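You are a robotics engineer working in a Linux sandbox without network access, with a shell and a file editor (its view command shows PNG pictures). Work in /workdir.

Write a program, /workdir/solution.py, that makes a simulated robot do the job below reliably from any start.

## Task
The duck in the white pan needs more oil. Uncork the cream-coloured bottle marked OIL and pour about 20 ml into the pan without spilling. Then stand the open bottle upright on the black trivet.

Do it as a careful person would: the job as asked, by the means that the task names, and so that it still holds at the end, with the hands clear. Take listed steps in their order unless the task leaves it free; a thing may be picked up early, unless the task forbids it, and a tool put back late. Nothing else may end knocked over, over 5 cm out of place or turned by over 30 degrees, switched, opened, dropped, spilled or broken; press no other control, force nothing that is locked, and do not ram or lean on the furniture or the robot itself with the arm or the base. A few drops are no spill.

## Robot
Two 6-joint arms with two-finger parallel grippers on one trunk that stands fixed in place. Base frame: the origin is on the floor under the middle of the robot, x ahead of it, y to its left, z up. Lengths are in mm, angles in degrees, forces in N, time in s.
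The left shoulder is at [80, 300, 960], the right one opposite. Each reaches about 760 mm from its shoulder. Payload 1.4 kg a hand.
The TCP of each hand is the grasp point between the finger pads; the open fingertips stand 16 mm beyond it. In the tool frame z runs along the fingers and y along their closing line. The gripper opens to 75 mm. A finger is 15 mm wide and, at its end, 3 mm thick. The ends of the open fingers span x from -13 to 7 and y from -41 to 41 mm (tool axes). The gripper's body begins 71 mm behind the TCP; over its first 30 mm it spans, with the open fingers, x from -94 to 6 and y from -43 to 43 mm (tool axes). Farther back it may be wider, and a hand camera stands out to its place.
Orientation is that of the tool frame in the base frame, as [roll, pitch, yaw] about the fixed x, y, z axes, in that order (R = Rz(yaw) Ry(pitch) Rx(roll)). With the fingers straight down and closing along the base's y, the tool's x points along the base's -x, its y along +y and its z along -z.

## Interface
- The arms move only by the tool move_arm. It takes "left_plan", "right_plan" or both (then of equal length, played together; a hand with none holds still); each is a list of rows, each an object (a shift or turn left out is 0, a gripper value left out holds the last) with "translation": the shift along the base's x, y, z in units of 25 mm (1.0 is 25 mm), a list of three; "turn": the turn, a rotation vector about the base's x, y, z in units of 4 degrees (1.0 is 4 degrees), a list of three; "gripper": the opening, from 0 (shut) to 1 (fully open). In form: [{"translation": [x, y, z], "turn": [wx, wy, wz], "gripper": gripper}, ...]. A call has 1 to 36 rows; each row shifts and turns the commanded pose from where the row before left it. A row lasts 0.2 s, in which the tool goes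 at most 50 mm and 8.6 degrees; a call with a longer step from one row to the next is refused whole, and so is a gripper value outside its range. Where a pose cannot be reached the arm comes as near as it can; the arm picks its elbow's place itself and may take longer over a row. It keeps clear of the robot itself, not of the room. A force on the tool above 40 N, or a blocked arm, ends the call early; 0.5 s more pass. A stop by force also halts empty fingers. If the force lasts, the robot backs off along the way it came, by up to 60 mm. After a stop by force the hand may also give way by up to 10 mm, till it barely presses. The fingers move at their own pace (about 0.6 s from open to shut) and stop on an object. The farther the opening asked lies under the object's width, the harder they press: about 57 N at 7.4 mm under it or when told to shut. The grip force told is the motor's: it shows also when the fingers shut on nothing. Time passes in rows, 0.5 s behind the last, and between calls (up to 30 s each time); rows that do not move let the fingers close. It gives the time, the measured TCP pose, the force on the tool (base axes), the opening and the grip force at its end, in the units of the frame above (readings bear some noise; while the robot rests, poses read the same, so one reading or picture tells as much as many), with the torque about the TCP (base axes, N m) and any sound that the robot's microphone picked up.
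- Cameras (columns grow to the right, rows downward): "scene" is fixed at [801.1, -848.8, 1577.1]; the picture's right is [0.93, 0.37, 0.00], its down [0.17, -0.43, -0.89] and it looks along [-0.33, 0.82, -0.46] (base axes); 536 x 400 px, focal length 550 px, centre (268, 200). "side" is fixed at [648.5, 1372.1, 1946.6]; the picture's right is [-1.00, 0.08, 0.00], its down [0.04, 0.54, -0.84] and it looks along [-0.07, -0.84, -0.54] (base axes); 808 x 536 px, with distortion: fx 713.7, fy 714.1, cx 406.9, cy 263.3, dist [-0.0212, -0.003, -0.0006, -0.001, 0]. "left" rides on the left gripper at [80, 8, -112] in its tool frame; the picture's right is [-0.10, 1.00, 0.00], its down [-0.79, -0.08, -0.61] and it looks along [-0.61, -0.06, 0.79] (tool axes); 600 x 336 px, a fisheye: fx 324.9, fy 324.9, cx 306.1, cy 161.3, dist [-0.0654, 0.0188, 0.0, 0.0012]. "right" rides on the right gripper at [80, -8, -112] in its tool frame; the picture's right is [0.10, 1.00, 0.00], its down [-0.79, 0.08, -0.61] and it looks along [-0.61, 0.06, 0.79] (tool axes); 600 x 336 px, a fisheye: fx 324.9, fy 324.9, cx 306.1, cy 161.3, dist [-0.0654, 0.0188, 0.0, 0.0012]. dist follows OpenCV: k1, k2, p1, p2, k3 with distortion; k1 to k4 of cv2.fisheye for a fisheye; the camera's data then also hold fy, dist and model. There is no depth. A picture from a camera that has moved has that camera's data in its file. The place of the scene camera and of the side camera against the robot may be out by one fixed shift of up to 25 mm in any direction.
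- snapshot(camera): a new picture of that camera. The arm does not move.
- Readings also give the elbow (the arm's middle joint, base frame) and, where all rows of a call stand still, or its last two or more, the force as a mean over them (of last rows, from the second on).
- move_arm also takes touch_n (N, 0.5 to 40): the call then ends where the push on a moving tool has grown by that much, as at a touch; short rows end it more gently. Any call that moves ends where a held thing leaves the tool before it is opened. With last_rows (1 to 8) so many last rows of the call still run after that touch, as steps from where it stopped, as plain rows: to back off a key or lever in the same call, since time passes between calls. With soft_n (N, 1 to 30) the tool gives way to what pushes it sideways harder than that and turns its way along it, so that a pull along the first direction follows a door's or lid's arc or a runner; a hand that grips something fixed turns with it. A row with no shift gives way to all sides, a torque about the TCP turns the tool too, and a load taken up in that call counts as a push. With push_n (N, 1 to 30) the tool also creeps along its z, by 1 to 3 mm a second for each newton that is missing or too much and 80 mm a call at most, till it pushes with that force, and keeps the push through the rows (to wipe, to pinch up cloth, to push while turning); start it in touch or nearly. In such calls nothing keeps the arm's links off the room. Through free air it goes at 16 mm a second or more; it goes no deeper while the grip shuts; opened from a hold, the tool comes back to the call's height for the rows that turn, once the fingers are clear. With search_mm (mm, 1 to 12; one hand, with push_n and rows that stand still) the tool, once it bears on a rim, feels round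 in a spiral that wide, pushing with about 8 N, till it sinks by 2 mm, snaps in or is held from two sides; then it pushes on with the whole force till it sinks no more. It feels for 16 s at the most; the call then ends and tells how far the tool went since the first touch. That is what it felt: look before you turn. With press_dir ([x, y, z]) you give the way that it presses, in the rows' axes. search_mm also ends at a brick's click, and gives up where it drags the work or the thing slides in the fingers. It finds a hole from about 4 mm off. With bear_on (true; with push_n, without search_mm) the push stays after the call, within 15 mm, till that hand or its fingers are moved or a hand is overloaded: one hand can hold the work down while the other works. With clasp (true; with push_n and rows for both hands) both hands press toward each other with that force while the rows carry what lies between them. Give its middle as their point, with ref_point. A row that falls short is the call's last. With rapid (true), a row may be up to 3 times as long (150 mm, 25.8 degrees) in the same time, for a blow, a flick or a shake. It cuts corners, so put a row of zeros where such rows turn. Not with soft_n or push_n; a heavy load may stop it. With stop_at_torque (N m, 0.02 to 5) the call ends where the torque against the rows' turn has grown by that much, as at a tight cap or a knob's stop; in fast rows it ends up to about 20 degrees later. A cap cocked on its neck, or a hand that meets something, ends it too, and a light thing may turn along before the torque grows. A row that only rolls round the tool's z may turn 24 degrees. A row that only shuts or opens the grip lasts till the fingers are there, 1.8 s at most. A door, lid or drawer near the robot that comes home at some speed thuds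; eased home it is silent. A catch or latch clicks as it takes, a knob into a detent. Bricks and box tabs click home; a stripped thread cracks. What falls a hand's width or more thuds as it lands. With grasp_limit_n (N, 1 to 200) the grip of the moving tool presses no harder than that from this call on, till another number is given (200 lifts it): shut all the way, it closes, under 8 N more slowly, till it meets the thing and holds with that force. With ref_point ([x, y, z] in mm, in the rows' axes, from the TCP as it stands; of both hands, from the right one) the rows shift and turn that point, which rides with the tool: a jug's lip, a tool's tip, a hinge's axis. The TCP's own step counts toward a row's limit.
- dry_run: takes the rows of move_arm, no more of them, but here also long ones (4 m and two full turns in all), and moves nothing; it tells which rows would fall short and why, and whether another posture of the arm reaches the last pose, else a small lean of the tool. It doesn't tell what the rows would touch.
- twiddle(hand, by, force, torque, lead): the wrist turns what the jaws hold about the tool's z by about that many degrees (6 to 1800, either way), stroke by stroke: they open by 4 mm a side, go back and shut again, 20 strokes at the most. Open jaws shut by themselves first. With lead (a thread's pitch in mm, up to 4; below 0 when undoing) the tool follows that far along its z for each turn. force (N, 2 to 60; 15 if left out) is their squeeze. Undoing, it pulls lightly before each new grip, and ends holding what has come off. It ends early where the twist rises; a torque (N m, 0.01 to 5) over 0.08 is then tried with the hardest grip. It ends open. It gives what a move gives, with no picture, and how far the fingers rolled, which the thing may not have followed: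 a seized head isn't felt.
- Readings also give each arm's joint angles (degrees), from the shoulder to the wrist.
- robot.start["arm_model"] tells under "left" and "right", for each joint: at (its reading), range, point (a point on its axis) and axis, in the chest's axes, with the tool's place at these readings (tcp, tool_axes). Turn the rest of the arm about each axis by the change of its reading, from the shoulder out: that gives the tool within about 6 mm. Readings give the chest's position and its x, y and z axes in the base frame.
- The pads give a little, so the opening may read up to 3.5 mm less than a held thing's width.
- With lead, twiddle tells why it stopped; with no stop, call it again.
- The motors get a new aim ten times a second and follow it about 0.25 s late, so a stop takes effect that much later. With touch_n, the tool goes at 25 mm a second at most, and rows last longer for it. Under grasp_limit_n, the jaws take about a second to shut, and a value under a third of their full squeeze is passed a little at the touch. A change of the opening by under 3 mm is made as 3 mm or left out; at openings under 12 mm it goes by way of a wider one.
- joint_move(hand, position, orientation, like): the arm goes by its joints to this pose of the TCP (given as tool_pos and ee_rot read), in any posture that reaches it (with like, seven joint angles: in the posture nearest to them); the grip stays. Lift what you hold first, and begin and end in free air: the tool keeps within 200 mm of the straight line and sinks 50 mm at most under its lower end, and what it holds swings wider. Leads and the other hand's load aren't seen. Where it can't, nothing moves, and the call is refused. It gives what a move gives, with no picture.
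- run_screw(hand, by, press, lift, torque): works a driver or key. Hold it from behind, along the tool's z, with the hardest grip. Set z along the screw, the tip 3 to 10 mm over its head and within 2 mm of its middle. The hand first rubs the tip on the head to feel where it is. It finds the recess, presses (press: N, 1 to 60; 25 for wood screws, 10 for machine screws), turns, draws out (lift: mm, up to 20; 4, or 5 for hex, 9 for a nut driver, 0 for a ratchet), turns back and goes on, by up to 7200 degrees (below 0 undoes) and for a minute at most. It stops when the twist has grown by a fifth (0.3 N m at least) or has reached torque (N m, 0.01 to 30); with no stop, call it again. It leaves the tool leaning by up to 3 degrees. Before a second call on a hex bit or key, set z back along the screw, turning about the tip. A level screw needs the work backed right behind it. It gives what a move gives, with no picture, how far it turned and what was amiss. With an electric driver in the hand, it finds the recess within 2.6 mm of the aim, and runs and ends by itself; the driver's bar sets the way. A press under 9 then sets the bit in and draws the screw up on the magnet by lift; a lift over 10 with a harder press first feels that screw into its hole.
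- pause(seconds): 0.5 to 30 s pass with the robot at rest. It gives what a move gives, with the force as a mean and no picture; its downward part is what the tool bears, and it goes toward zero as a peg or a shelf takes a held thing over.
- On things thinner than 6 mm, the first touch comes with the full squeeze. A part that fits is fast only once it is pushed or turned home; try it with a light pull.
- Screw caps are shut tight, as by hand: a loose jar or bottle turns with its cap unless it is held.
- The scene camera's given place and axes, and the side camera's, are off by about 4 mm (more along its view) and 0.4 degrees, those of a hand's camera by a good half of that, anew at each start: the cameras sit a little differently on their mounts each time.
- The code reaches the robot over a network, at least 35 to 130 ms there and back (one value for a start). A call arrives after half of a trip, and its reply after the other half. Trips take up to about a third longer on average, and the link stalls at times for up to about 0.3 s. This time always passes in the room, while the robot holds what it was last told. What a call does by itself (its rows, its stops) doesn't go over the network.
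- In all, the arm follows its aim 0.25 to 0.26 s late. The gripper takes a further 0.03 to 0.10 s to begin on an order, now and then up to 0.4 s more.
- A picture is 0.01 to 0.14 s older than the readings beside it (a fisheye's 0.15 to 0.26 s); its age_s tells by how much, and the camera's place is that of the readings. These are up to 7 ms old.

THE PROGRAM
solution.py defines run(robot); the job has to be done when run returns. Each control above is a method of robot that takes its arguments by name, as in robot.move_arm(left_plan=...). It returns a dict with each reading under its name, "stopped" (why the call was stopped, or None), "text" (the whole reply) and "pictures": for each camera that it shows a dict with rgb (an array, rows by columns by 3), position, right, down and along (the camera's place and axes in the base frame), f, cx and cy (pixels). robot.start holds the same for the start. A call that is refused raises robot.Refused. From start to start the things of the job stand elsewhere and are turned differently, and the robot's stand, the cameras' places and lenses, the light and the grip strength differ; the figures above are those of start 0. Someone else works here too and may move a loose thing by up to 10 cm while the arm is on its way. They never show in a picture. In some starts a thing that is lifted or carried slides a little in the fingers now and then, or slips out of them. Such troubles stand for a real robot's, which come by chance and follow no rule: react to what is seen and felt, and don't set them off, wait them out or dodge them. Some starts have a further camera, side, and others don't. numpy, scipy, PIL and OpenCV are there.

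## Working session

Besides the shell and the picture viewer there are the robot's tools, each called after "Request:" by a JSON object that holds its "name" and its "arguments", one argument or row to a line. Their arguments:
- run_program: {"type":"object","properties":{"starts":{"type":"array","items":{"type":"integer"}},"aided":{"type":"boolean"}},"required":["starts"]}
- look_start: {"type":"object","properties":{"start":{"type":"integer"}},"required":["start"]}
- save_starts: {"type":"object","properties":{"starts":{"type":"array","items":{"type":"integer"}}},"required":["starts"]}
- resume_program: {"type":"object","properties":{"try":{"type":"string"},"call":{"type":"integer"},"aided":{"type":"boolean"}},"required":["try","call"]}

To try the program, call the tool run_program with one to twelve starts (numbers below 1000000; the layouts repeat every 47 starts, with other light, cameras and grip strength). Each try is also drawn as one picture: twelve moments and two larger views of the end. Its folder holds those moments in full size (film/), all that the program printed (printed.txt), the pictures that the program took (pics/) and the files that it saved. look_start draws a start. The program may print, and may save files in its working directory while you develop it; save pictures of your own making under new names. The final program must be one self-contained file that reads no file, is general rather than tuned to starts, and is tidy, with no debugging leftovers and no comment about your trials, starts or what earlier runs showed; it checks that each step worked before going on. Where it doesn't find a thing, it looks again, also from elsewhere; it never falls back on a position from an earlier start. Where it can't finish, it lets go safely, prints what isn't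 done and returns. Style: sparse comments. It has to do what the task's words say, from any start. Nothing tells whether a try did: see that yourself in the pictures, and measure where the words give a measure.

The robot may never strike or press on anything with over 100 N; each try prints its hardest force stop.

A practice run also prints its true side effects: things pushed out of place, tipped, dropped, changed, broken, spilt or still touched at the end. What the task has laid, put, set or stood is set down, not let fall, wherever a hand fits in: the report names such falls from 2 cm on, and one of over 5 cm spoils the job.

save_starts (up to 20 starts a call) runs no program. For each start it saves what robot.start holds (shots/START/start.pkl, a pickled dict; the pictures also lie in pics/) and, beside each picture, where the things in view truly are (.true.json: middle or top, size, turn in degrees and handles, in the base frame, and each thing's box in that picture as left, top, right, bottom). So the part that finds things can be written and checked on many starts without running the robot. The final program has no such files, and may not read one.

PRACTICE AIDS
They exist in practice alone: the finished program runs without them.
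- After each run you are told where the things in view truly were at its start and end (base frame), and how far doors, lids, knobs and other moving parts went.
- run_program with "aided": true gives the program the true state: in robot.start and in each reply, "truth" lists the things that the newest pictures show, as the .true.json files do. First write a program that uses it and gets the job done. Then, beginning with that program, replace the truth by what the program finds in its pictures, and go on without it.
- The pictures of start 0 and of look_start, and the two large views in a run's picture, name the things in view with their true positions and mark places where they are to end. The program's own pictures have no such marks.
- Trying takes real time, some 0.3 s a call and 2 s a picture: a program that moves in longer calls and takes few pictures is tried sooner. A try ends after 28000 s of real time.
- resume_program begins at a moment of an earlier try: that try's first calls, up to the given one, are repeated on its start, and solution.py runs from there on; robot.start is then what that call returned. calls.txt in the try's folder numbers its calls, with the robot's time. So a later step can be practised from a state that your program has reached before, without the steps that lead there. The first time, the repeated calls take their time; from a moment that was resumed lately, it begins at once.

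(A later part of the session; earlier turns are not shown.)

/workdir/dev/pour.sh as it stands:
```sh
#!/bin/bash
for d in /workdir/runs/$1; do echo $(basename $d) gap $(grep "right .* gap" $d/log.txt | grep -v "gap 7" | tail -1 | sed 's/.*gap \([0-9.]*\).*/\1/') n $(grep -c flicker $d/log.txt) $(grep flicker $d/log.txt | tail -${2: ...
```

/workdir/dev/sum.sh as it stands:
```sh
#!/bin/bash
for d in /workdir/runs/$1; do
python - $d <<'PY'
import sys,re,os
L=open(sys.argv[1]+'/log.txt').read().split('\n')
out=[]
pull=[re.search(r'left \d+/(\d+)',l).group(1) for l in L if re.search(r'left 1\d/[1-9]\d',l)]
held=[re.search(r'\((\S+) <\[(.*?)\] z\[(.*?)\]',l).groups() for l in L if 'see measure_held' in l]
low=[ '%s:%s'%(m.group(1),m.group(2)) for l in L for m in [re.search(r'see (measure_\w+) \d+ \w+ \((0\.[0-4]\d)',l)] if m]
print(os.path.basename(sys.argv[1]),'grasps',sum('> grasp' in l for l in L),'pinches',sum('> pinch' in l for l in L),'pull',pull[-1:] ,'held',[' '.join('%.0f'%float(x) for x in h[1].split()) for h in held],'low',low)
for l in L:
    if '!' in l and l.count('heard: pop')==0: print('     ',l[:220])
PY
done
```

Request:
{"name": "run_program", "arguments": {
  "starts": [23,24,26,27,28,29,30,32],
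  "aided": true
}}

```text
start 23: the program ran to its end; ended at 148 s after 240 calls; force stops 0; side effects: spilled 23 ml or g; oil is still touched; something was spilt; picture: runs/047_start23/film.png
truly, at the start (base frame, mm): oil bottle middle [395.0, -173.0, 976.0], turned -65.0 degrees; shallow casserole pan middle [770.0, -110.0, 934.0], turned -90.0 degrees; trivet top [422.0, 42.0, 918.0], turned 20.0 degrees; trivet middle [422.0, 42.0, 909.0], turned 20.0 degrees; cork stopper middle [395.0, -173.0, 1055.0], turned -65.0 degrees; top drawer unit drawer middle [640.0, 350.0, 777.0], slid to 0.0 (shut 0.0, open 635.0); steel mixing bowl middle [715.0, 400.0, 950.0], turned -90.0 degrees; slotted turner middle [758.0, 217.0, 916.0], turned -2.0 degrees
truly, at the end (base frame, mm): oil bottle middle [529.0, -265.0, 1091.0], turned -91.0 degrees; shallow casserole pan middle [770.0, -110.0, 934.0], turned -90.0 degrees; trivet top [422.0, 42.0, 918.0], turned 20.0 degrees; right zone key middle [624.0, -250.0, 905.0], slid to -0.0 (shut 0.0, open 2.0); middle zone key middle [624.0, -195.0, 905.0], slid to -0.0 (shut 0.0, open 2.0); duck piece middle [680.0, -190.0, 921.0], turned -90.0 degrees; left zone key middle [624.0, -140.0, 905.0], slid to -0.0 (shut 0.0, open 2.0); duck piece middle [704.0, -208.0, 924.0], turned -90.0 degrees; duck piece middle [665.0, -136.0, 921.0], turned -90.0 degrees; duck piece middle [690.0, -154.0, 923.0], turned -90.0 degrees; duck piece middle [720.0, -218.0, 921.0], turned -90.0 degrees; duck piece middle [704.0, -170.0, 920.0], turned -90.0 degrees; cork stopper middle [459.0, 234.0, 912.0], turned 91.0 degrees; duck piece middle [728.0, -194.0, 922.0], turned -90.0 degrees; trivet middle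 [422.0, 42.0, 909.0], turned 20.0 degrees; duck piece middle [685.0, -107.0, 919.0], turned -90.0 degrees
truly, parts that move: top drawer unit drawer slides from 0 (shut) to 635 (open) mm: 0 at the start, 0 to 0 on the way, 0 at the end; middle zone key slides from 0 (shut) to 2 (open) mm: -0 at the start, -0 to -0 on the way, -0 at the end; right zone key slides from 0 (shut) to 2 (open) mm: -0 at the start, -0 to -0 on the way, -0 at the end; left zone key slides from 0 (shut) to 2 (open) mm: -0 at the start, -0 to -0 on the way, -0 at the end; plus key slides from 0 (shut) to 2 (open) mm: -0 at the start, -0 to -0 on the way, -0 at the end; minus key slides from 0 (shut) to 2 (open) mm: -0 at the start, -0 to -0 on the way, -0 at the end; hob power key slides from 0 (shut) to 2 (open) mm: -0 at the start, -0 to -0 on the way, -0 at the end

start 24: the program ran to its end; ended at 195 s after 281 calls; force stops 0; side effects: spilled 23 ml or g; oil is still touched; something was spilt; picture: runs/047_start24/film.png
truly, at the start (base frame, mm): oil bottle middle [545.0, -41.0, 976.0], turned -32.0 degrees; shallow casserole pan middle [770.0, -160.0, 934.0], turned -90.0 degrees; trivet top [470.0, 125.0, 918.0], turned -85.0 degrees; trivet middle [470.0, 125.0, 909.0], turned -85.0 degrees; cork stopper middle [545.0, -41.0, 1055.0], turned -32.0 degrees; steel mixing bowl middle [715.0, 350.0, 950.0], turned -90.0 degrees; top drawer unit drawer middle [640.0, 300.0, 777.0], slid to 0.0 (shut 0.0, open 635.0); right zone key middle [624.0, -300.0, 905.0], slid to -0.0 (shut 0.0, open 2.0); slotted turner middle [758.0, 167.0, 916.0], turned -2.0 degrees
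truly, at the end (base frame, mm): oil bottle middle [529.0, -266.0, 1097.0], turned -91.0 degrees; shallow casserole pan middle [770.0, -160.0, 934.0], turned -90.0 degrees; trivet top [470.0, 125.0, 918.0], turned -85.0 degrees; middle zone key middle [624.0, -245.0, 905.0], slid to -0.0 (shut 0.0, open 2.0); right zone key middle [624.0, -300.0, 905.0], slid to -0.0 (shut 0.0, open 2.0); left zone key middle [624.0, -190.0, 905.0], slid to -0.0 (shut 0.0, open 2.0); duck piece middle [680.0, -240.0, 921.0], turned -90.0 degrees; duck piece middle [665.0, -186.0, 921.0], turned -90.0 degrees; duck piece middle [704.0, -258.0, 924.0], turned -90.0 degrees; duck piece middle [690.0, -204.0, 923.0], turned -90.0 degrees; duck piece middle [704.0, -220.0, 920.0], turned -90.0 degrees; plus key middle [624.0, -125.0, 905.0], slid to -0.0 (shut 0.0, open 2.0); duck piece middle [685.0, -157.0, 919.0], turned -90.0 degrees; duck piece middle [720.0, -268.0, 921.0], turned -90.0 degrees; duck piece middle [709.0, -173.0, 918.0], turned -90.0 degrees; duck piece middle [728.0, -244.0, 922.0], turned -90.0 degrees
truly, parts that move: top drawer unit drawer slides from 0 (shut) to 635 (open) mm: 0 at the start, 0 to 0 on the way, 0 at the end; right zone key slides from 0 (shut) to 2 (open) mm: -0 at the start, -0 to -0 on the way, -0 at the end; plus key slides from 0 (shut) to 2 (open) mm: -0 at the start, -0 to -0 on the way, -0 at the end; minus key slides from 0 (shut) to 2 (open) mm: -0 at the start, -0 to -0 on the way, -0 at the end; left zone key slides from 0 (shut) to 2 (open) mm: -0 at the start, -0 to -0 on the way, -0 at the end; hob power key slides from 0 (shut) to 2 (open) mm: -0 at the start, -0 to -0 on the way, -0 at the end; middle zone key slides from 0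 (shut) to 2 (open) mm: -0 at the start, -0 to -0 on the way, -0 at the end

start 26: the program ran to its end; ended at 171 s after 232 calls; force stops 0; side effects: spilled 19 ml or g; oil is still touched; something was spilt; picture: runs/047_start26/film.png
truly, at the start (base frame, mm): oil bottle middle [416.0, -114.0, 976.0], turned -34.0 degrees; shallow casserole pan middle [770.0, -60.0, 934.0], turned -90.0 degrees; trivet top [461.0, 170.0, 918.0], turned 85.0 degrees; trivet middle [461.0, 170.0, 909.0], turned 85.0 degrees; cork stopper middle [416.0, -114.0, 1055.0], turned -34.0 degrees; hob power key middle [624.0, 60.0, 905.0], slid to -0.0 (shut 0.0, open 2.0); top drawer unit drawer middle [640.0, 400.0, 777.0], slid to 0.0 (shut 0.0, open 635.0); slotted turner middle [758.0, 267.0, 916.0], turned -2.0 degrees; steel mixing bowl middle [715.0, 450.0, 950.0], turned -90.0 degrees; minus key middle [624.0, 15.0, 905.0], slid to -0.0 (shut 0.0, open 2.0)
truly, at the end (base frame, mm): oil bottle middle [540.0, -275.0, 1086.0], turned -89.0 degrees; shallow casserole pan middle [770.0, -60.0, 934.0], turned -90.0 degrees; trivet top [461.0, 170.0, 918.0], turned 85.0 degrees; right zone key middle [624.0, -200.0, 905.0], slid to -0.0 (shut 0.0, open 2.0); middle zone key middle [624.0, -145.0, 905.0], slid to -0.0 (shut 0.0, open 2.0); duck piece middle [680.0, -140.0, 921.0], turned -90.0 degrees; duck piece middle [704.0, -158.0, 924.0], turned -90.0 degrees; trivet middle [461.0, 170.0, 909.0], turned 85.0 degrees; duck piece middle [720.0, -168.0, 921.0], turned -90.0 degrees; left zone key middle [624.0, -90.0, 905.0], slid to -0.0 (shut 0.0, open 2.0); spoon rest middle [743.0, -275.0, 915.0], turned -89.0 degrees; duck piece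 middle [665.0, -86.0, 921.0], turned -90.0 degrees; duck piece middle [704.0, -120.0, 920.0], turned -90.0 degrees; duck piece middle [690.0, -104.0, 923.0], turned -90.0 degrees; duck piece middle [728.0, -144.0, 922.0], turned -90.0 degrees; cork stopper middle [486.0, 376.0, 913.0], turned 92.0 degrees
truly, parts that move: hob power key slides from 0 (shut) to 2 (open) mm: -0 at the start, -0 to -0 on the way, -0 at the end; top drawer unit drawer slides from 0 (shut) to 635 (open) mm: 0 at the start, 0 to 0 on the way, 0 at the end; minus key slides from 0 (shut) to 2 (open) mm: -0 at the start, -0 to -0 on the way, -0 at the end; right zone key slides from 0 (shut) to 2 (open) mm: -0 at the start, -0 to -0 on the way, -0 at the end; middle zone key slides from 0 (shut) to 2 (open) mm: -0 at the start, -0 to -0 on the way, -0 at the end; left zone key slides from 0 (shut) to 2 (open) mm: -0 at the start, -0 to -0 on the way, -0 at the end; plus key slides from 0 (shut) to 2 (open) mm: -0 at the start, -0 to -0 on the way, -0 at the end

start 27: the program ran to its end; ended at 151 s after 250 calls; force stops 0; side effects: spilled 20 ml or g; oil is still touched; something was spilt; picture: runs/047_start27/film.png
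truly, at the start (base frame, mm): oil bottle middle [528.0, -40.0, 976.0], turned 3.0 degrees; shallow casserole pan middle [770.0, -60.0, 934.0], turned -90.0 degrees; trivet top [457.0, 184.0, 918.0], turned 73.0 degrees; trivet middle [457.0, 184.0, 909.0], turned 73.0 degrees; cork stopper middle [528.0, -40.0, 1055.0], turned 3.0 degrees; hob power key middle [624.0, 60.0, 905.0], slid to -0.0 (shut 0.0, open 2.0); top drawer unit drawer middle [640.0, 400.0, 777.0], slid to 0.0 (shut 0.0, open 635.0); slotted turner middle [758.0, 267.0, 916.0], turned -2.0 degrees; steel mixing bowl middle [715.0, 450.0, 950.0], turned -90.0 degrees; minus key middle [624.0, 15.0, 905.0], slid to -0.0 (shut 0.0, open 2.0)
truly, at the end (base frame, mm): oil bottle middle [532.0, -266.0, 1092.0], turned -2.0 degrees; shallow casserole pan middle [770.0, -60.0, 934.0], turned -90.0 degrees; trivet top [457.0, 184.0, 918.0], turned 73.0 degrees; right zone key middle [624.0, -200.0, 905.0], slid to -0.0 (shut 0.0, open 2.0); middle zone key middle [624.0, -145.0, 905.0], slid to -0.0 (shut 0.0, open 2.0); duck piece middle [680.0, -140.0, 921.0], turned -90.0 degrees; trivet middle [457.0, 184.0, 909.0], turned 73.0 degrees; duck piece middle [704.0, -158.0, 924.0], turned -90.0 degrees; left zone key middle [624.0, -90.0, 905.0], slid to -0.0 (shut 0.0, open 2.0); duck piece middle [720.0, -168.0, 921.0], turned -90.0 degrees; duck piece middle [665.0, -86.0, 921.0], turned -90.0 degrees; duck piece middle [690.0, -104.0, 923.0], turned -90.0 degrees; duck piece middle [704.0, -120.0, 920.0], turned -90.0 degrees; spoon rest middle [743.0, -275.0, 915.0], turned -89.0 degrees; duck piece middle [728.0, -144.0, 922.0], turned -90.0 degrees; cork stopper middle [489.0, 392.0,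 913.0], turned -169.0 degrees
truly, parts that move: hob power key slides from 0 (shut) to 2 (open) mm: -0 at the start, -0 to -0 on the way, -0 at the end; top drawer unit drawer slides from 0 (shut) to 635 (open) mm: 0 at the start, 0 to 0 on the way, 0 at the end; minus key slides from 0 (shut) to 2 (open) mm: -0 at the start, -0 to -0 on the way, -0 at the end; middle zone key slides from 0 (shut) to 2 (open) mm: -0 at the start, -0 to -0 on the way, -0 at the end; left zone key slides from 0 (shut) to 2 (open) mm: -0 at the start, -0 to -0 on the way, -0 at the end; right zone key slides from 0 (shut) to 2 (open) mm: -0 at the start, -0 to -0 on the way, -0 at the end; plus key slides from 0 (shut) to 2 (open) mm: -0 at the start, -0 to -0 on the way, -0 at the end

start 28: the program ran to its end; ended at 156 s after 234 calls; force stops 0; side effects: spilled 24 ml or g; oil is still touched; something was spilt; picture: runs/047_start28/film.png
truly, at the start (base frame, mm): oil bottle middle [455.0, 108.0, 976.0], turned 43.0 degrees; shallow casserole pan middle [770.0, -10.0, 934.0], turned -90.0 degrees; trivet top [438.0, 283.0, 918.0], turned -148.0 degrees; trivet middle [438.0, 283.0, 909.0], turned -148.0 degrees; cork stopper middle [455.0, 108.0, 1055.0], turned 43.0 degrees; hob power key middle [624.0, 110.0, 905.0], slid to -0.0 (shut 0.0, open 2.0); minus key middle [624.0, 65.0, 905.0], slid to -0.0 (shut 0.0, open 2.0); slotted turner middle [758.0, 317.0, 916.0], turned -2.0 degrees; plus key middle [624.0, 25.0, 905.0], slid to -0.0 (shut 0.0, open 2.0)
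truly, at the end (base frame, mm): oil bottle middle [533.0, -273.0, 1095.0], turned 0.0 degrees; shallow casserole pan middle [770.0, -10.0, 934.0], turned -90.0 degrees; trivet top [438.0, 283.0, 918.0], turned -148.0 degrees; right zone key middle [624.0, -150.0, 905.0], slid to -0.0 (shut 0.0, open 2.0); trivet middle [438.0, 283.0, 909.0], turned -148.0 degrees; middle zone key middle [624.0, -95.0, 905.0], slid to -0.0 (shut 0.0, open 2.0); spoon rest middle [743.0, -225.0, 915.0], turned -89.0 degrees; duck piece middle [680.0, -90.0, 921.0], turned -90.0 degrees; duck piece middle [704.0, -108.0, 924.0], turned -90.0 degrees; duck piece middle [720.0, -118.0, 921.0], turned -90.0 degrees; left zone key middle [624.0, -40.0, 905.0], slid to -0.0 (shut 0.0, open 2.0); duck piece middle [704.0, -70.0, 920.0], turned -90.0 degrees; duck piece middle [728.0, -94.0, 922.0], turned -90.0 degrees; duck piece middle [690.0, -54.0, 923.0], turned -90.0 degrees; duck piece middle [665.0, -36.0, 921.0], turned -90.0 degrees; duck piece middle [774.0, -124.0, 924.0], turned -90.0 degrees
truly, parts that move: hob power key slides from 0 (shut) to 2 (open) mm: -0 at the start, -0 to -0 on the way, -0 at the end; minus key slides from 0 (shut) to 2 (open) mm: -0 at the start, -0 to -0 on the way, -0 at the end; plus key slides from 0 (shut) to 2 (open) mm: -0 at the start, -0 to -0 on the way, -0 at the end; left zone key slides from 0 (shut) to 2 (open) mm: -0 at the start, -0 to -0 on the way, -0 at the end; middle zone key slides from 0 (shut) to 2 (open) mm: -0 at the start, -0 to -0 on the way, -0 at the end; right zone key slides from 0 (shut) to 2 (open) mm: -0 at the start, -0 to -0 on the way, -0 at the end; top drawer unit drawer slides from 0 (shut) to 635 (open)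 mm: 0 at the start, 0 to 0 on the way, 0 at the end; top pan drawer unit pan drawer slides from 0 (shut) to 635 (open) mm: 0 at the start, 0 to 0 on the way, 0 at the end

start 29: the program ran to its end; ended at 156 s after 235 calls; force stops 0; side effects: spilled 23 ml or g; oil is still touched; something was spilt; picture: runs/047_start29/film.png
truly, at the start (base frame, mm): oil bottle middle [566.0, -47.0, 976.0], turned -76.0 degrees; shallow casserole pan middle [770.0, -10.0, 934.0], turned -90.0 degrees; trivet top [419.0, 148.0, 918.0], turned -72.0 degrees; trivet middle [419.0, 148.0, 909.0], turned -72.0 degrees; hob power key middle [624.0, 110.0, 905.0], slid to -0.0 (shut 0.0, open 2.0); minus key middle [624.0, 65.0, 905.0], slid to -0.0 (shut 0.0, open 2.0); slotted turner middle [758.0, 317.0, 916.0], turned -2.0 degrees; cork stopper middle [566.0, -47.0, 1055.0], turned -76.0 degrees; plus key middle [624.0, 25.0, 905.0], slid to -0.0 (shut 0.0, open 2.0); top drawer unit drawer middle [640.0, 450.0, 777.0], slid to 0.0 (shut 0.0, open 635.0)
truly, at the end (base frame, mm): oil bottle middle [529.0, -271.0, 1090.0], turned -88.0 degrees; shallow casserole pan middle [770.0, -10.0, 934.0], turned -90.0 degrees; trivet top [419.0, 148.0, 918.0], turned -72.0 degrees; right zone key middle [624.0, -150.0, 905.0], slid to -0.0 (shut 0.0, open 2.0); middle zone key middle [624.0, -95.0, 905.0], slid to -0.0 (shut 0.0, open 2.0); trivet middle [419.0, 148.0, 909.0], turned -72.0 degrees; duck piece middle [680.0, -90.0, 921.0], turned -90.0 degrees; spoon rest middle [743.0, -225.0, 915.0], turned -89.0 degrees; duck piece middle [704.0, -108.0, 924.0], turned -90.0 degrees; duck piece middle [720.0, -118.0, 921.0], turned -90.0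 degrees; cork stopper middle [444.0, 355.0, 911.0], turned 102.0 degrees; left zone key middle [624.0, -40.0, 905.0], slid to -0.0 (shut 0.0, open 2.0); duck piece middle [704.0, -70.0, 920.0], turned -90.0 degrees; duck piece middle [728.0, -94.0, 922.0], turned -90.0 degrees; duck piece middle [690.0, -54.0, 923.0], turned -90.0 degrees; duck piece middle [665.0, -36.0, 921.0], turned -90.0 degrees
truly, parts that move: hob power key slides from 0 (shut) to 2 (open) mm: -0 at the start, -0 to -0 on the way, -0 at the end; minus key slides from 0 (shut) to 2 (open) mm: -0 at the start, -0 to -0 on the way, -0 at the end; plus key slides from 0 (shut) to 2 (open) mm: -0 at the start, -0 to -0 on the way, -0 at the end; top drawer unit drawer slides from 0 (shut) to 635 (open) mm: 0 at the start, 0 to 0 on the way, 0 at the end; middle zone key slides from 0 (shut) to 2 (open) mm: -0 at the start, -0 to -0 on the way, -0 at the end; right zone key slides from 0 (shut) to 2 (open) mm: -0 at the start, -0 to -0 on the way, -0 at the end; left zone key slides from 0 (shut) to 2 (open) mm: -0 at the start, -0 to -0 on the way, -0 at the end; top pan drawer unit pan drawer slides from 0 (shut) to 635 (open) mm: 0 at the start, 0 to 0 on the way, 0 at the end

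start 30: the program ran to its end; ended at 160 s after 228 calls; force stops 0; side effects: spilled 22 ml or g; oil is still touched; something was spilt; picture: runs/047_start30/film.png
truly, at the start (base frame, mm): oil bottle middle [386.0, -197.0, 976.0], turned 5.0 degrees; shallow casserole pan middle [770.0, -160.0, 934.0], turned -90.0 degrees; trivet top [421.0, 18.0, 918.0], turned -134.0 degrees; cork stopper middle [386.0, -197.0, 1055.0], turned 5.0 degrees; trivet middle [421.0, 18.0, 909.0], turned -134.0 degrees; steel mixing bowl middle [715.0, 350.0, 950.0], turned -90.0 degrees; top drawer unit drawer middle [640.0, 300.0, 777.0], slid to 0.0 (shut 0.0, open 635.0); right zone key middle [624.0, -300.0, 905.0], slid to -0.0 (shut 0.0, open 2.0)
truly, at the end (base frame, mm): oil bottle middle [524.0, -273.0, 1088.0], turned 0.0 degrees; shallow casserole pan middle [770.0, -160.0, 934.0], turned -90.0 degrees; trivet top [421.0, 18.0, 918.0], turned -134.0 degrees; middle zone key middle [624.0, -245.0, 905.0], slid to -0.0 (shut 0.0, open 2.0); right zone key middle [624.0, -300.0, 905.0], slid to -0.0 (shut 0.0, open 2.0); left zone key middle [624.0, -190.0, 905.0], slid to -0.0 (shut 0.0, open 2.0); duck piece middle [680.0, -240.0, 921.0], turned -90.0 degrees; duck piece middle [665.0, -186.0, 921.0], turned -90.0 degrees; duck piece middle [704.0, -258.0, 924.0], turned -90.0 degrees; duck piece middle [690.0, -204.0, 923.0], turned -90.0 degrees; cork stopper middle [451.0, 219.0, 913.0], turned 167.0 degrees; duck piece middle [704.0, -220.0, 920.0], turned -90.0 degrees; plus key middle [624.0, -125.0, 905.0], slid to -0.0 (shut 0.0, open 2.0); duck piece middle [720.0, -268.0, 921.0], turned -90.0 degrees; duck piece middle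 [685.0, -157.0, 919.0], turned -90.0 degrees; duck piece middle [728.0, -244.0, 922.0], turned -90.0 degrees
truly, parts that move: top drawer unit drawer slides from 0 (shut) to 635 (open) mm: 0 at the start, 0 to 0 on the way, 0 at the end; right zone key slides from 0 (shut) to 2 (open) mm: -0 at the start, -0 to -0 on the way, -0 at the end; middle zone key slides from 0 (shut) to 2 (open) mm: -0 at the start, -0 to -0 on the way, -0 at the end; left zone key slides from 0 (shut) to 2 (open) mm: -0 at the start, -0 to -0 on the way, -0 at the end; plus key slides from 0 (shut) to 2 (open) mm: -0 at the start, -0 to -0 on the way, -0 at the end; minus key slides from 0 (shut) to 2 (open) mm: -0 at the start, -0 to -0 on the way, -0 at the end; hob power key slides from 0 (shut) to 2 (open) mm: -0 at the start, -0 to -0 on the way, -0 at the end

start 32: the program ran to its end; ended at 224 s after 345 calls; force stops 2, the hardest at 40 N; side effects: spilled 19 ml or g; oil is still touched; something was spilt; picture: runs/047_start32/film.png
truly, at the start (base frame, mm): oil bottle middle [437.0, -170.0, 976.0], turned -99.0 degrees; shallow casserole pan middle [770.0, -160.0, 934.0], turned -90.0 degrees; trivet top [459.0, 35.0, 918.0], turned 96.0 degrees; trivet middle [459.0, 35.0, 909.0], turned 96.0 degrees; cork stopper middle [437.0, -170.0, 1055.0], turned -99.0 degrees; top drawer unit drawer middle [640.0, 300.0, 777.0], slid to 0.0 (shut 0.0, open 635.0); right zone key middle [624.0, -300.0, 905.0], slid to -0.0 (shut 0.0, open 2.0); steel mixing bowl middle [715.0, 350.0, 950.0], turned -90.0 degrees; middle zone key middle [624.0, -245.0, 905.0], slid to -0.0 (shut 0.0, open 2.0)
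truly, at the end (base frame, mm): oil bottle middle [548.0, -261.0, 1087.0], turned -90.0 degrees; shallow casserole pan middle [770.0, -160.0, 934.0], turned -90.0 degrees; trivet top [459.0, 35.0, 918.0], turned 96.0 degrees; middle zone key middle [624.0, -245.0, 905.0], slid to -0.0 (shut 0.0, open 2.0); right zone key middle [624.0, -300.0, 905.0], slid to -0.0 (shut 0.0, open 2.0); left zone key middle [624.0, -190.0, 905.0], slid to -0.0 (shut 0.0, open 2.0); duck piece middle [680.0, -240.0, 921.0], turned -90.0 degrees; duck piece middle [665.0, -186.0, 921.0], turned -90.0 degrees; duck piece middle [704.0, -258.0, 924.0], turned -90.0 degrees; duck piece middle [690.0, -204.0, 923.0], turned -90.0 degrees; duck piece middle [704.0, -220.0, 920.0], turned -90.0 degrees; plus key middle [624.0, -125.0, 905.0], slid to -0.0 (shut 0.0, open 2.0); duck piece middle [685.0, -157.0, 919.0], turned -90.0 degrees; duck piece middle [720.0, -268.0, 921.0], turned -90.0 degrees; duck piece middle [709.0, -173.0, 918.0], turned -90.0 degrees; duck piece middle [728.0, -244.0, 922.0], turned -90.0 degrees
truly, parts that move: top drawer unit drawer slides from 0 (shut) to 635 (open) mm: 0 at the start, 0 to 0 on the way, 0 at the end; right zone key slides from 0 (shut) to 2 (open) mm: -0 at the start, -0 to -0 on the way, -0 at the end; middle zone key slides from 0 (shut) to 2 (open) mm: -0 at the start, -0 to -0 on the way, -0 at the end; left zone key slides from 0 (shut) to 2 (open) mm: -0 at the start, -0 to -0 on the way, -0 at the end; plus key slides from 0 (shut) to 2 (open) mm: -0 at the start, -0 to -0 on the way, -0 at the end; minus key slides from 0 (shut) to 2 (open) mm: -0 at the start, -0 to -0 on the way, -0 at the end; hob power key slides from 0 (shut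) to 2 (open) mm: -0 at the start, -0 to -0 on the way, -0 at the end
```

```bash
cd /workdir; dev/sum.sh '047*' | cut -c1-140; dev/pour.sh '047*' 6; cat runs/047*/printed.txt
```

```text
047_start23 grasps 1 pinches 1 pull ['20'] held ['83 1 25', '83 0 23', '84 0 23', '82 -2 23', '82 -1 23'] low ['measure_held:0.48']
047_start24 grasps 2 pinches 1 pull ['20'] held ['81 0 24', '84 -1 23', '79 0 22', '83 -1 22', '83 -1 24', '83 -1 23'] low []
        23.8    ! stopped in row 6 (right hand): the held thing left the tool; the commanded pose is now the measured one ['stopped in row 6
047_start26 grasps 1 pinches 2 pull ['16'] held ['80 1 26', '78 2 27', '78 1 22', '79 -0 22', '80 0 24', '81 -0 31'] low ['measure_held:0.43
        48.3    ! stopped in row 8 (left hand): the held thing left the tool; the commanded pose is now the measured one ['stopped in row 8 
047_start27 grasps 1 pinches 1 pull ['16'] held ['103 -0 29', '83 -0 24', '82 0 24', '82 -1 24', '82 -1 23'] low ['measure_held:0.31', 'meas
        74.2    ! None ["left hand out of reach, approached as far as the arm can: row 1 (row 1: the arm can't take that pose from this post
047_start28 grasps 1 pinches 1 pull ['16'] held ['80 1 24', '80 1 20', '80 0 22', '78 -0 23', '79 -1 23'] low ['measure_held:0.46', 'measure
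047_start29 grasps 1 pinches 1 pull ['14'] held ['80 -0 27', '80 -0 25', '80 -2 26', '79 -1 27', '79 -1 25'] low ['measure_corked:0.48', 'me
047_start30 grasps 1 pinches 1 pull ['22'] held ['80 1 23', '79 2 23', '79 0 23', '78 -0 23', '78 -0 22'] low ['measure_held:0.49']
047_start32 grasps 2 pinches 1 pull ['24'] held ['82 0 26', '81 0 27', '87 0 34', '88 -0 32', '86 -2 33', '86 -2 34'] low ['measure_held:0.3
        29.8    ! stopped in row 6 (right hand): the held thing left the tool; the commanded pose is now the measured one ['stopped in row 6
       100.7    ! stopped in row 6 (left hand): the force on the tool passed its limit at 40 N (the readings are from after the stop); the c
047_start23 gap 48.4 n 29 131@88.3[2,2,2,2]87 136@88.3[2,2,2,2]87 141@89.0[2,2,2,2]88 146@89.5[31,3,33,36]88 151@93.0[27,22,29,41]92 156@93.0[20,24,28,25]92
047_start24 gap 48.3 n 30 145@90.4[2,1,1,1]88 150@90.8[5,2,2,2]88 155@91.1[2,4,2,1]88 160@91.7[37,35,12,10]89 165@94.9[46,25,44,18]92 170@94.9[35,37,37,33]92
047_start26 gap 48.4 n 24 110@89.4[3,2,1,1]87 115@89.7[22,14,4,4]88 120@89.7[3,4,2,1]88 125@90.1[13,30,16,10]88 130@92.8[75,62,51,43]90 135@92.8[77,22,74,79]90
047_start27 gap 42.7 n 30 137@88.3[2,2,2,2]87 142@88.8[5,2,2,2]87 147@89.4[2,3,2,2]88 152@89.8[15,17,16,2]88 157@92.9[56,48,63,74]91 162@92.9[57,42,18,52]91
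047_start28 gap 42.7 n 26 120@87.3[3,3,2,3]88 125@87.6[2,2,2,2]88 130@88.3[2,3,2,3]89 135@88.9[19,40,36,17]89 140@92.1[40,69,82,15]93 145@92.1[100,77,82,83]93
047_start29 gap 48.5 n 27 122@87.8[3,3,7,3]88 127@88.2[3,3,3,3]88 132@88.5[3,3,4,3]88 137@89.2[30,28,31,44]89 142@92.5[33,23,27,35]92 147@92.5[33,54,36,68]92
047_start30 gap 42.6 n 25 114@86.3[6,2,2,2]86 119@86.9[2,2,3,2]86 124@87.2[2,4,2,2]87 129@87.8[25,18,11,20]87 134@90.7[29,43,58,40]90 139@90.7[45,46,38,43]90
047_start32 gap 48.6 n 39 193@92.7[3,3,3,3]87 198@93.2[3,2,3,3]88 203@93.6[2,3,3,3]88 208@94.3[17,14,28,27]89 213@97.5[30,60,57,26]92 218@97.5[35,54,59,45]92
```

```bash
cd /workdir; ls; cat build.sh; wc -l parts/*.py; cat parts/1_geo.py
```

```text
build.sh
dev
parts
pics
runs
shots
solution.py
start0
t29.pkl
#!/bin/bash
cd /workdir; cat parts/*.py "$@" > solution.py; python -c "exec(open('solution.py').read())"
  154 parts/1_geo.py
  364 parts/2_vision.py
   98 parts/3_motion.py
  476 parts/4_job.py
 1092 total
"""Uncork the oil bottle, pour about 20 ml into the pan, stand the bottle on the trivet.

Lengths are in mm and angles in degrees, in the base frame. A pose is (position, rotation matrix).
"""
import time
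from contextlib import suppress
from functools import cached_property
from itertools import product

import cv2
import numpy as np
from scipy.ndimage import gaussian_filter, maximum_filter
from scipy.spatial.transform import Rotation

UP = np.array([0.0, 0.0, 1.0])
COUNTER_Z = 900.0
TRIVET_Z, TRIVET_RADIUS = 918.0, 90.0
PAN_RIM_Z, PAN_RADIUS = 963.0, 150.0
NECK_HEIGHT, LIP_HEIGHT, CORK_HEIGHT = 136.0, 152.0, 161.0  # over the bottle's foot
BOTTLE_WEIGHT = 3.0  # N
# Grips on the standing bottle: (TCP short of its axis, TCP over its foot, pitch of the fingers).
GRIP = 6.0, 86.0, 14.0  # as low as leaves the lip in view of the hand's camera
PINCH = 5.5, 169.0, 42.0  # on the cork, clear of the lip and of the other hand
OVER, BEFORE, NEAR = (90, 205, 40), (62, 155, 31), (30, 114, 20)  # the way to GRIP
# From the middle of the pan's rim: where the hand's camera has the rim in view, and where the oil falls beside the duck.
NEAR_SIDE, BARE_SPOT = np.array([-70.0, -55, 50]), np.array([-15.0, 35, 37])
FIRST_TILT = 76.0  # no oil comes yet
# 20 ml run out at this tilt beyond the first drops (per mm of the gripped width) in this many seconds.
DOSE_TILT, DOSE_TIME = 0.07, 7.0


class Trouble(Exception):
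    """A step of the job did not work."""


class Stopped(Trouble):
    """A move ended early."""


# ---------------------------------------------------------------- geometry

def unit(v):
    return v / (np.linalg.norm(v, axis=-1, keepdims=True) + 1e-12)


def rotation(vector):
    return Rotation.from_rotvec(vector, degrees=True).as_matrix()


def rotvec(matrix):
    return Rotation.from_matrix(matrix).as_rotvec(degrees=True)


def level(heading):
    return np.array([np.cos(np.radians(heading)), np.sin(np.radians(heading)), 0.0])


def bearing(v):
    return np.degrees(np.arctan2(v[1], v[0]))


def lean(axis):
    return np.degrees(np.arccos(np.clip(axis[2], -1, 1)))


def hand_axes(heading, pitch, roll=0.0):
    """Tool axes with the fingers pointing along heading and pitch degrees below level."""
    z = level(heading) * np.cos(np.radians(pitch)) - UP * np.sin(np.radians(pitch))
    y = level(heading + 90)
    return np.column_stack([np.cross(y, z), y, z]) @ rotation(roll * UP)


def hold(back, height, pitch, heading=0.0):
    """The hand's pose in the frame of a standing thing."""
    return height * UP - back * level(heading), hand_axes(heading, pitch)


def compose(outer, inner):
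    return outer[0] + outer[1] @ inner[0], outer[1] @ inner[1]


def inverse(pose):
    return -pose[1].T @ pose[0], pose[1].T


def approach(bottle, heading, stage):
    """The hand's pose at a stage of its way to the bottle, square to the face that is nearest to heading."""
    return compose(bottle, hold(*stage, 90 * round(bearing(level(heading) @ bottle[1]) / 90)))


def difference(start, end):
    return end[0] - start[0], rotvec(end[1] @ start[1].T)


def apart(a, b):
    return np.linalg.norm((a - b)[:2])


class Chain:
    """Kinematics of one arm."""

    JOINTS = [0, 1, 3, 4, 5, 6]
    STIFFNESS = np.array([80.0, 80.0, 80.0, 10.0, 10.0, 10.0])  # N m / rad

    def __init__(self, start, hand):
        model, chest = start["arm_model"][hand], np.array(start["chest position"])
        self.zero = np.array(model["at"])[self.JOINTS]
        self.limits = np.array(model["range"])[self.JOINTS]
        self.points = np.array(model["point"])[self.JOINTS] + chest
        self.axes = unit(np.array(model["axis"])[self.JOINTS])
        self.tool = (np.array(model["tcp"]) + chest,
                     Rotation.from_matrix(np.array(model["tool_axes"]).T).as_matrix())
        self.shoulder = self.points[0]

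    def forward(self, q):
        """The tool pose and the Jacobian (shift rows, then turn rows, per radian)."""
        link, points, axes = (np.zeros(3), np.eye(3)), [], []
        for point, axis, angle in zip(self.points, self.axes, q - self.zero):
            points.append(link[0] + link[1] @ point)
            axes.append(link[1] @ axis)
            turn = rotation(axis * angle)
            link = compose(link, (point - turn @ point, turn))
        tool = compose(link, self.tool)
        return tool, np.vstack([np.cross(axes, tool[0] - points).T, np.transpose(axes)])

    def solve(self, pose):
        """Joint angles for a pose, or None."""
        q, scale = np.array([0.0, 20, 110, 0, 90, 0]), np.array([1, 1, 1, 200, 200, 200.0])
        for _ in range(30):
            (p, axes), jacobian = self.forward(q)
            error = scale * np.r_[pose[0] - p, np.radians(rotvec(pose[1] @ axes.T))]
            if np.linalg.norm(error) < 0.5:
                return q
            jacobian = scale[:, None] * jacobian
            step = np.degrees(np.linalg.solve(jacobian.T @ jacobian + 25 * np.eye(6), jacobian.T @ error))
            q = np.clip(q + step * min(1, 20 / np.abs(step).max()), *self.limits.T)
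        return None

    def margin(self, *poses):
        """Degrees left to the nearest joint limit, straight elbow or folded wrist; below 0 if out of reach."""
        least = 90.0
        for pose in poses:
            q = self.solve(pose)
            if q is None:
                return -1.0
            least = min(least, *(q - self.limits[:, 0]), *(self.limits[:, 1] - q), q[2] - 32, 80 - abs(q[4] - 90))
        return least

    def strain(self, q, force):
        """As a function of n, the command with which the soft joints put out n times this force at the TCP."""
        give = np.degrees(self.forward(q)[1][:3].T @ force / 1000 / self.STIFFNESS)
        return lambda n: self.forward(q + n * give)[0]
```

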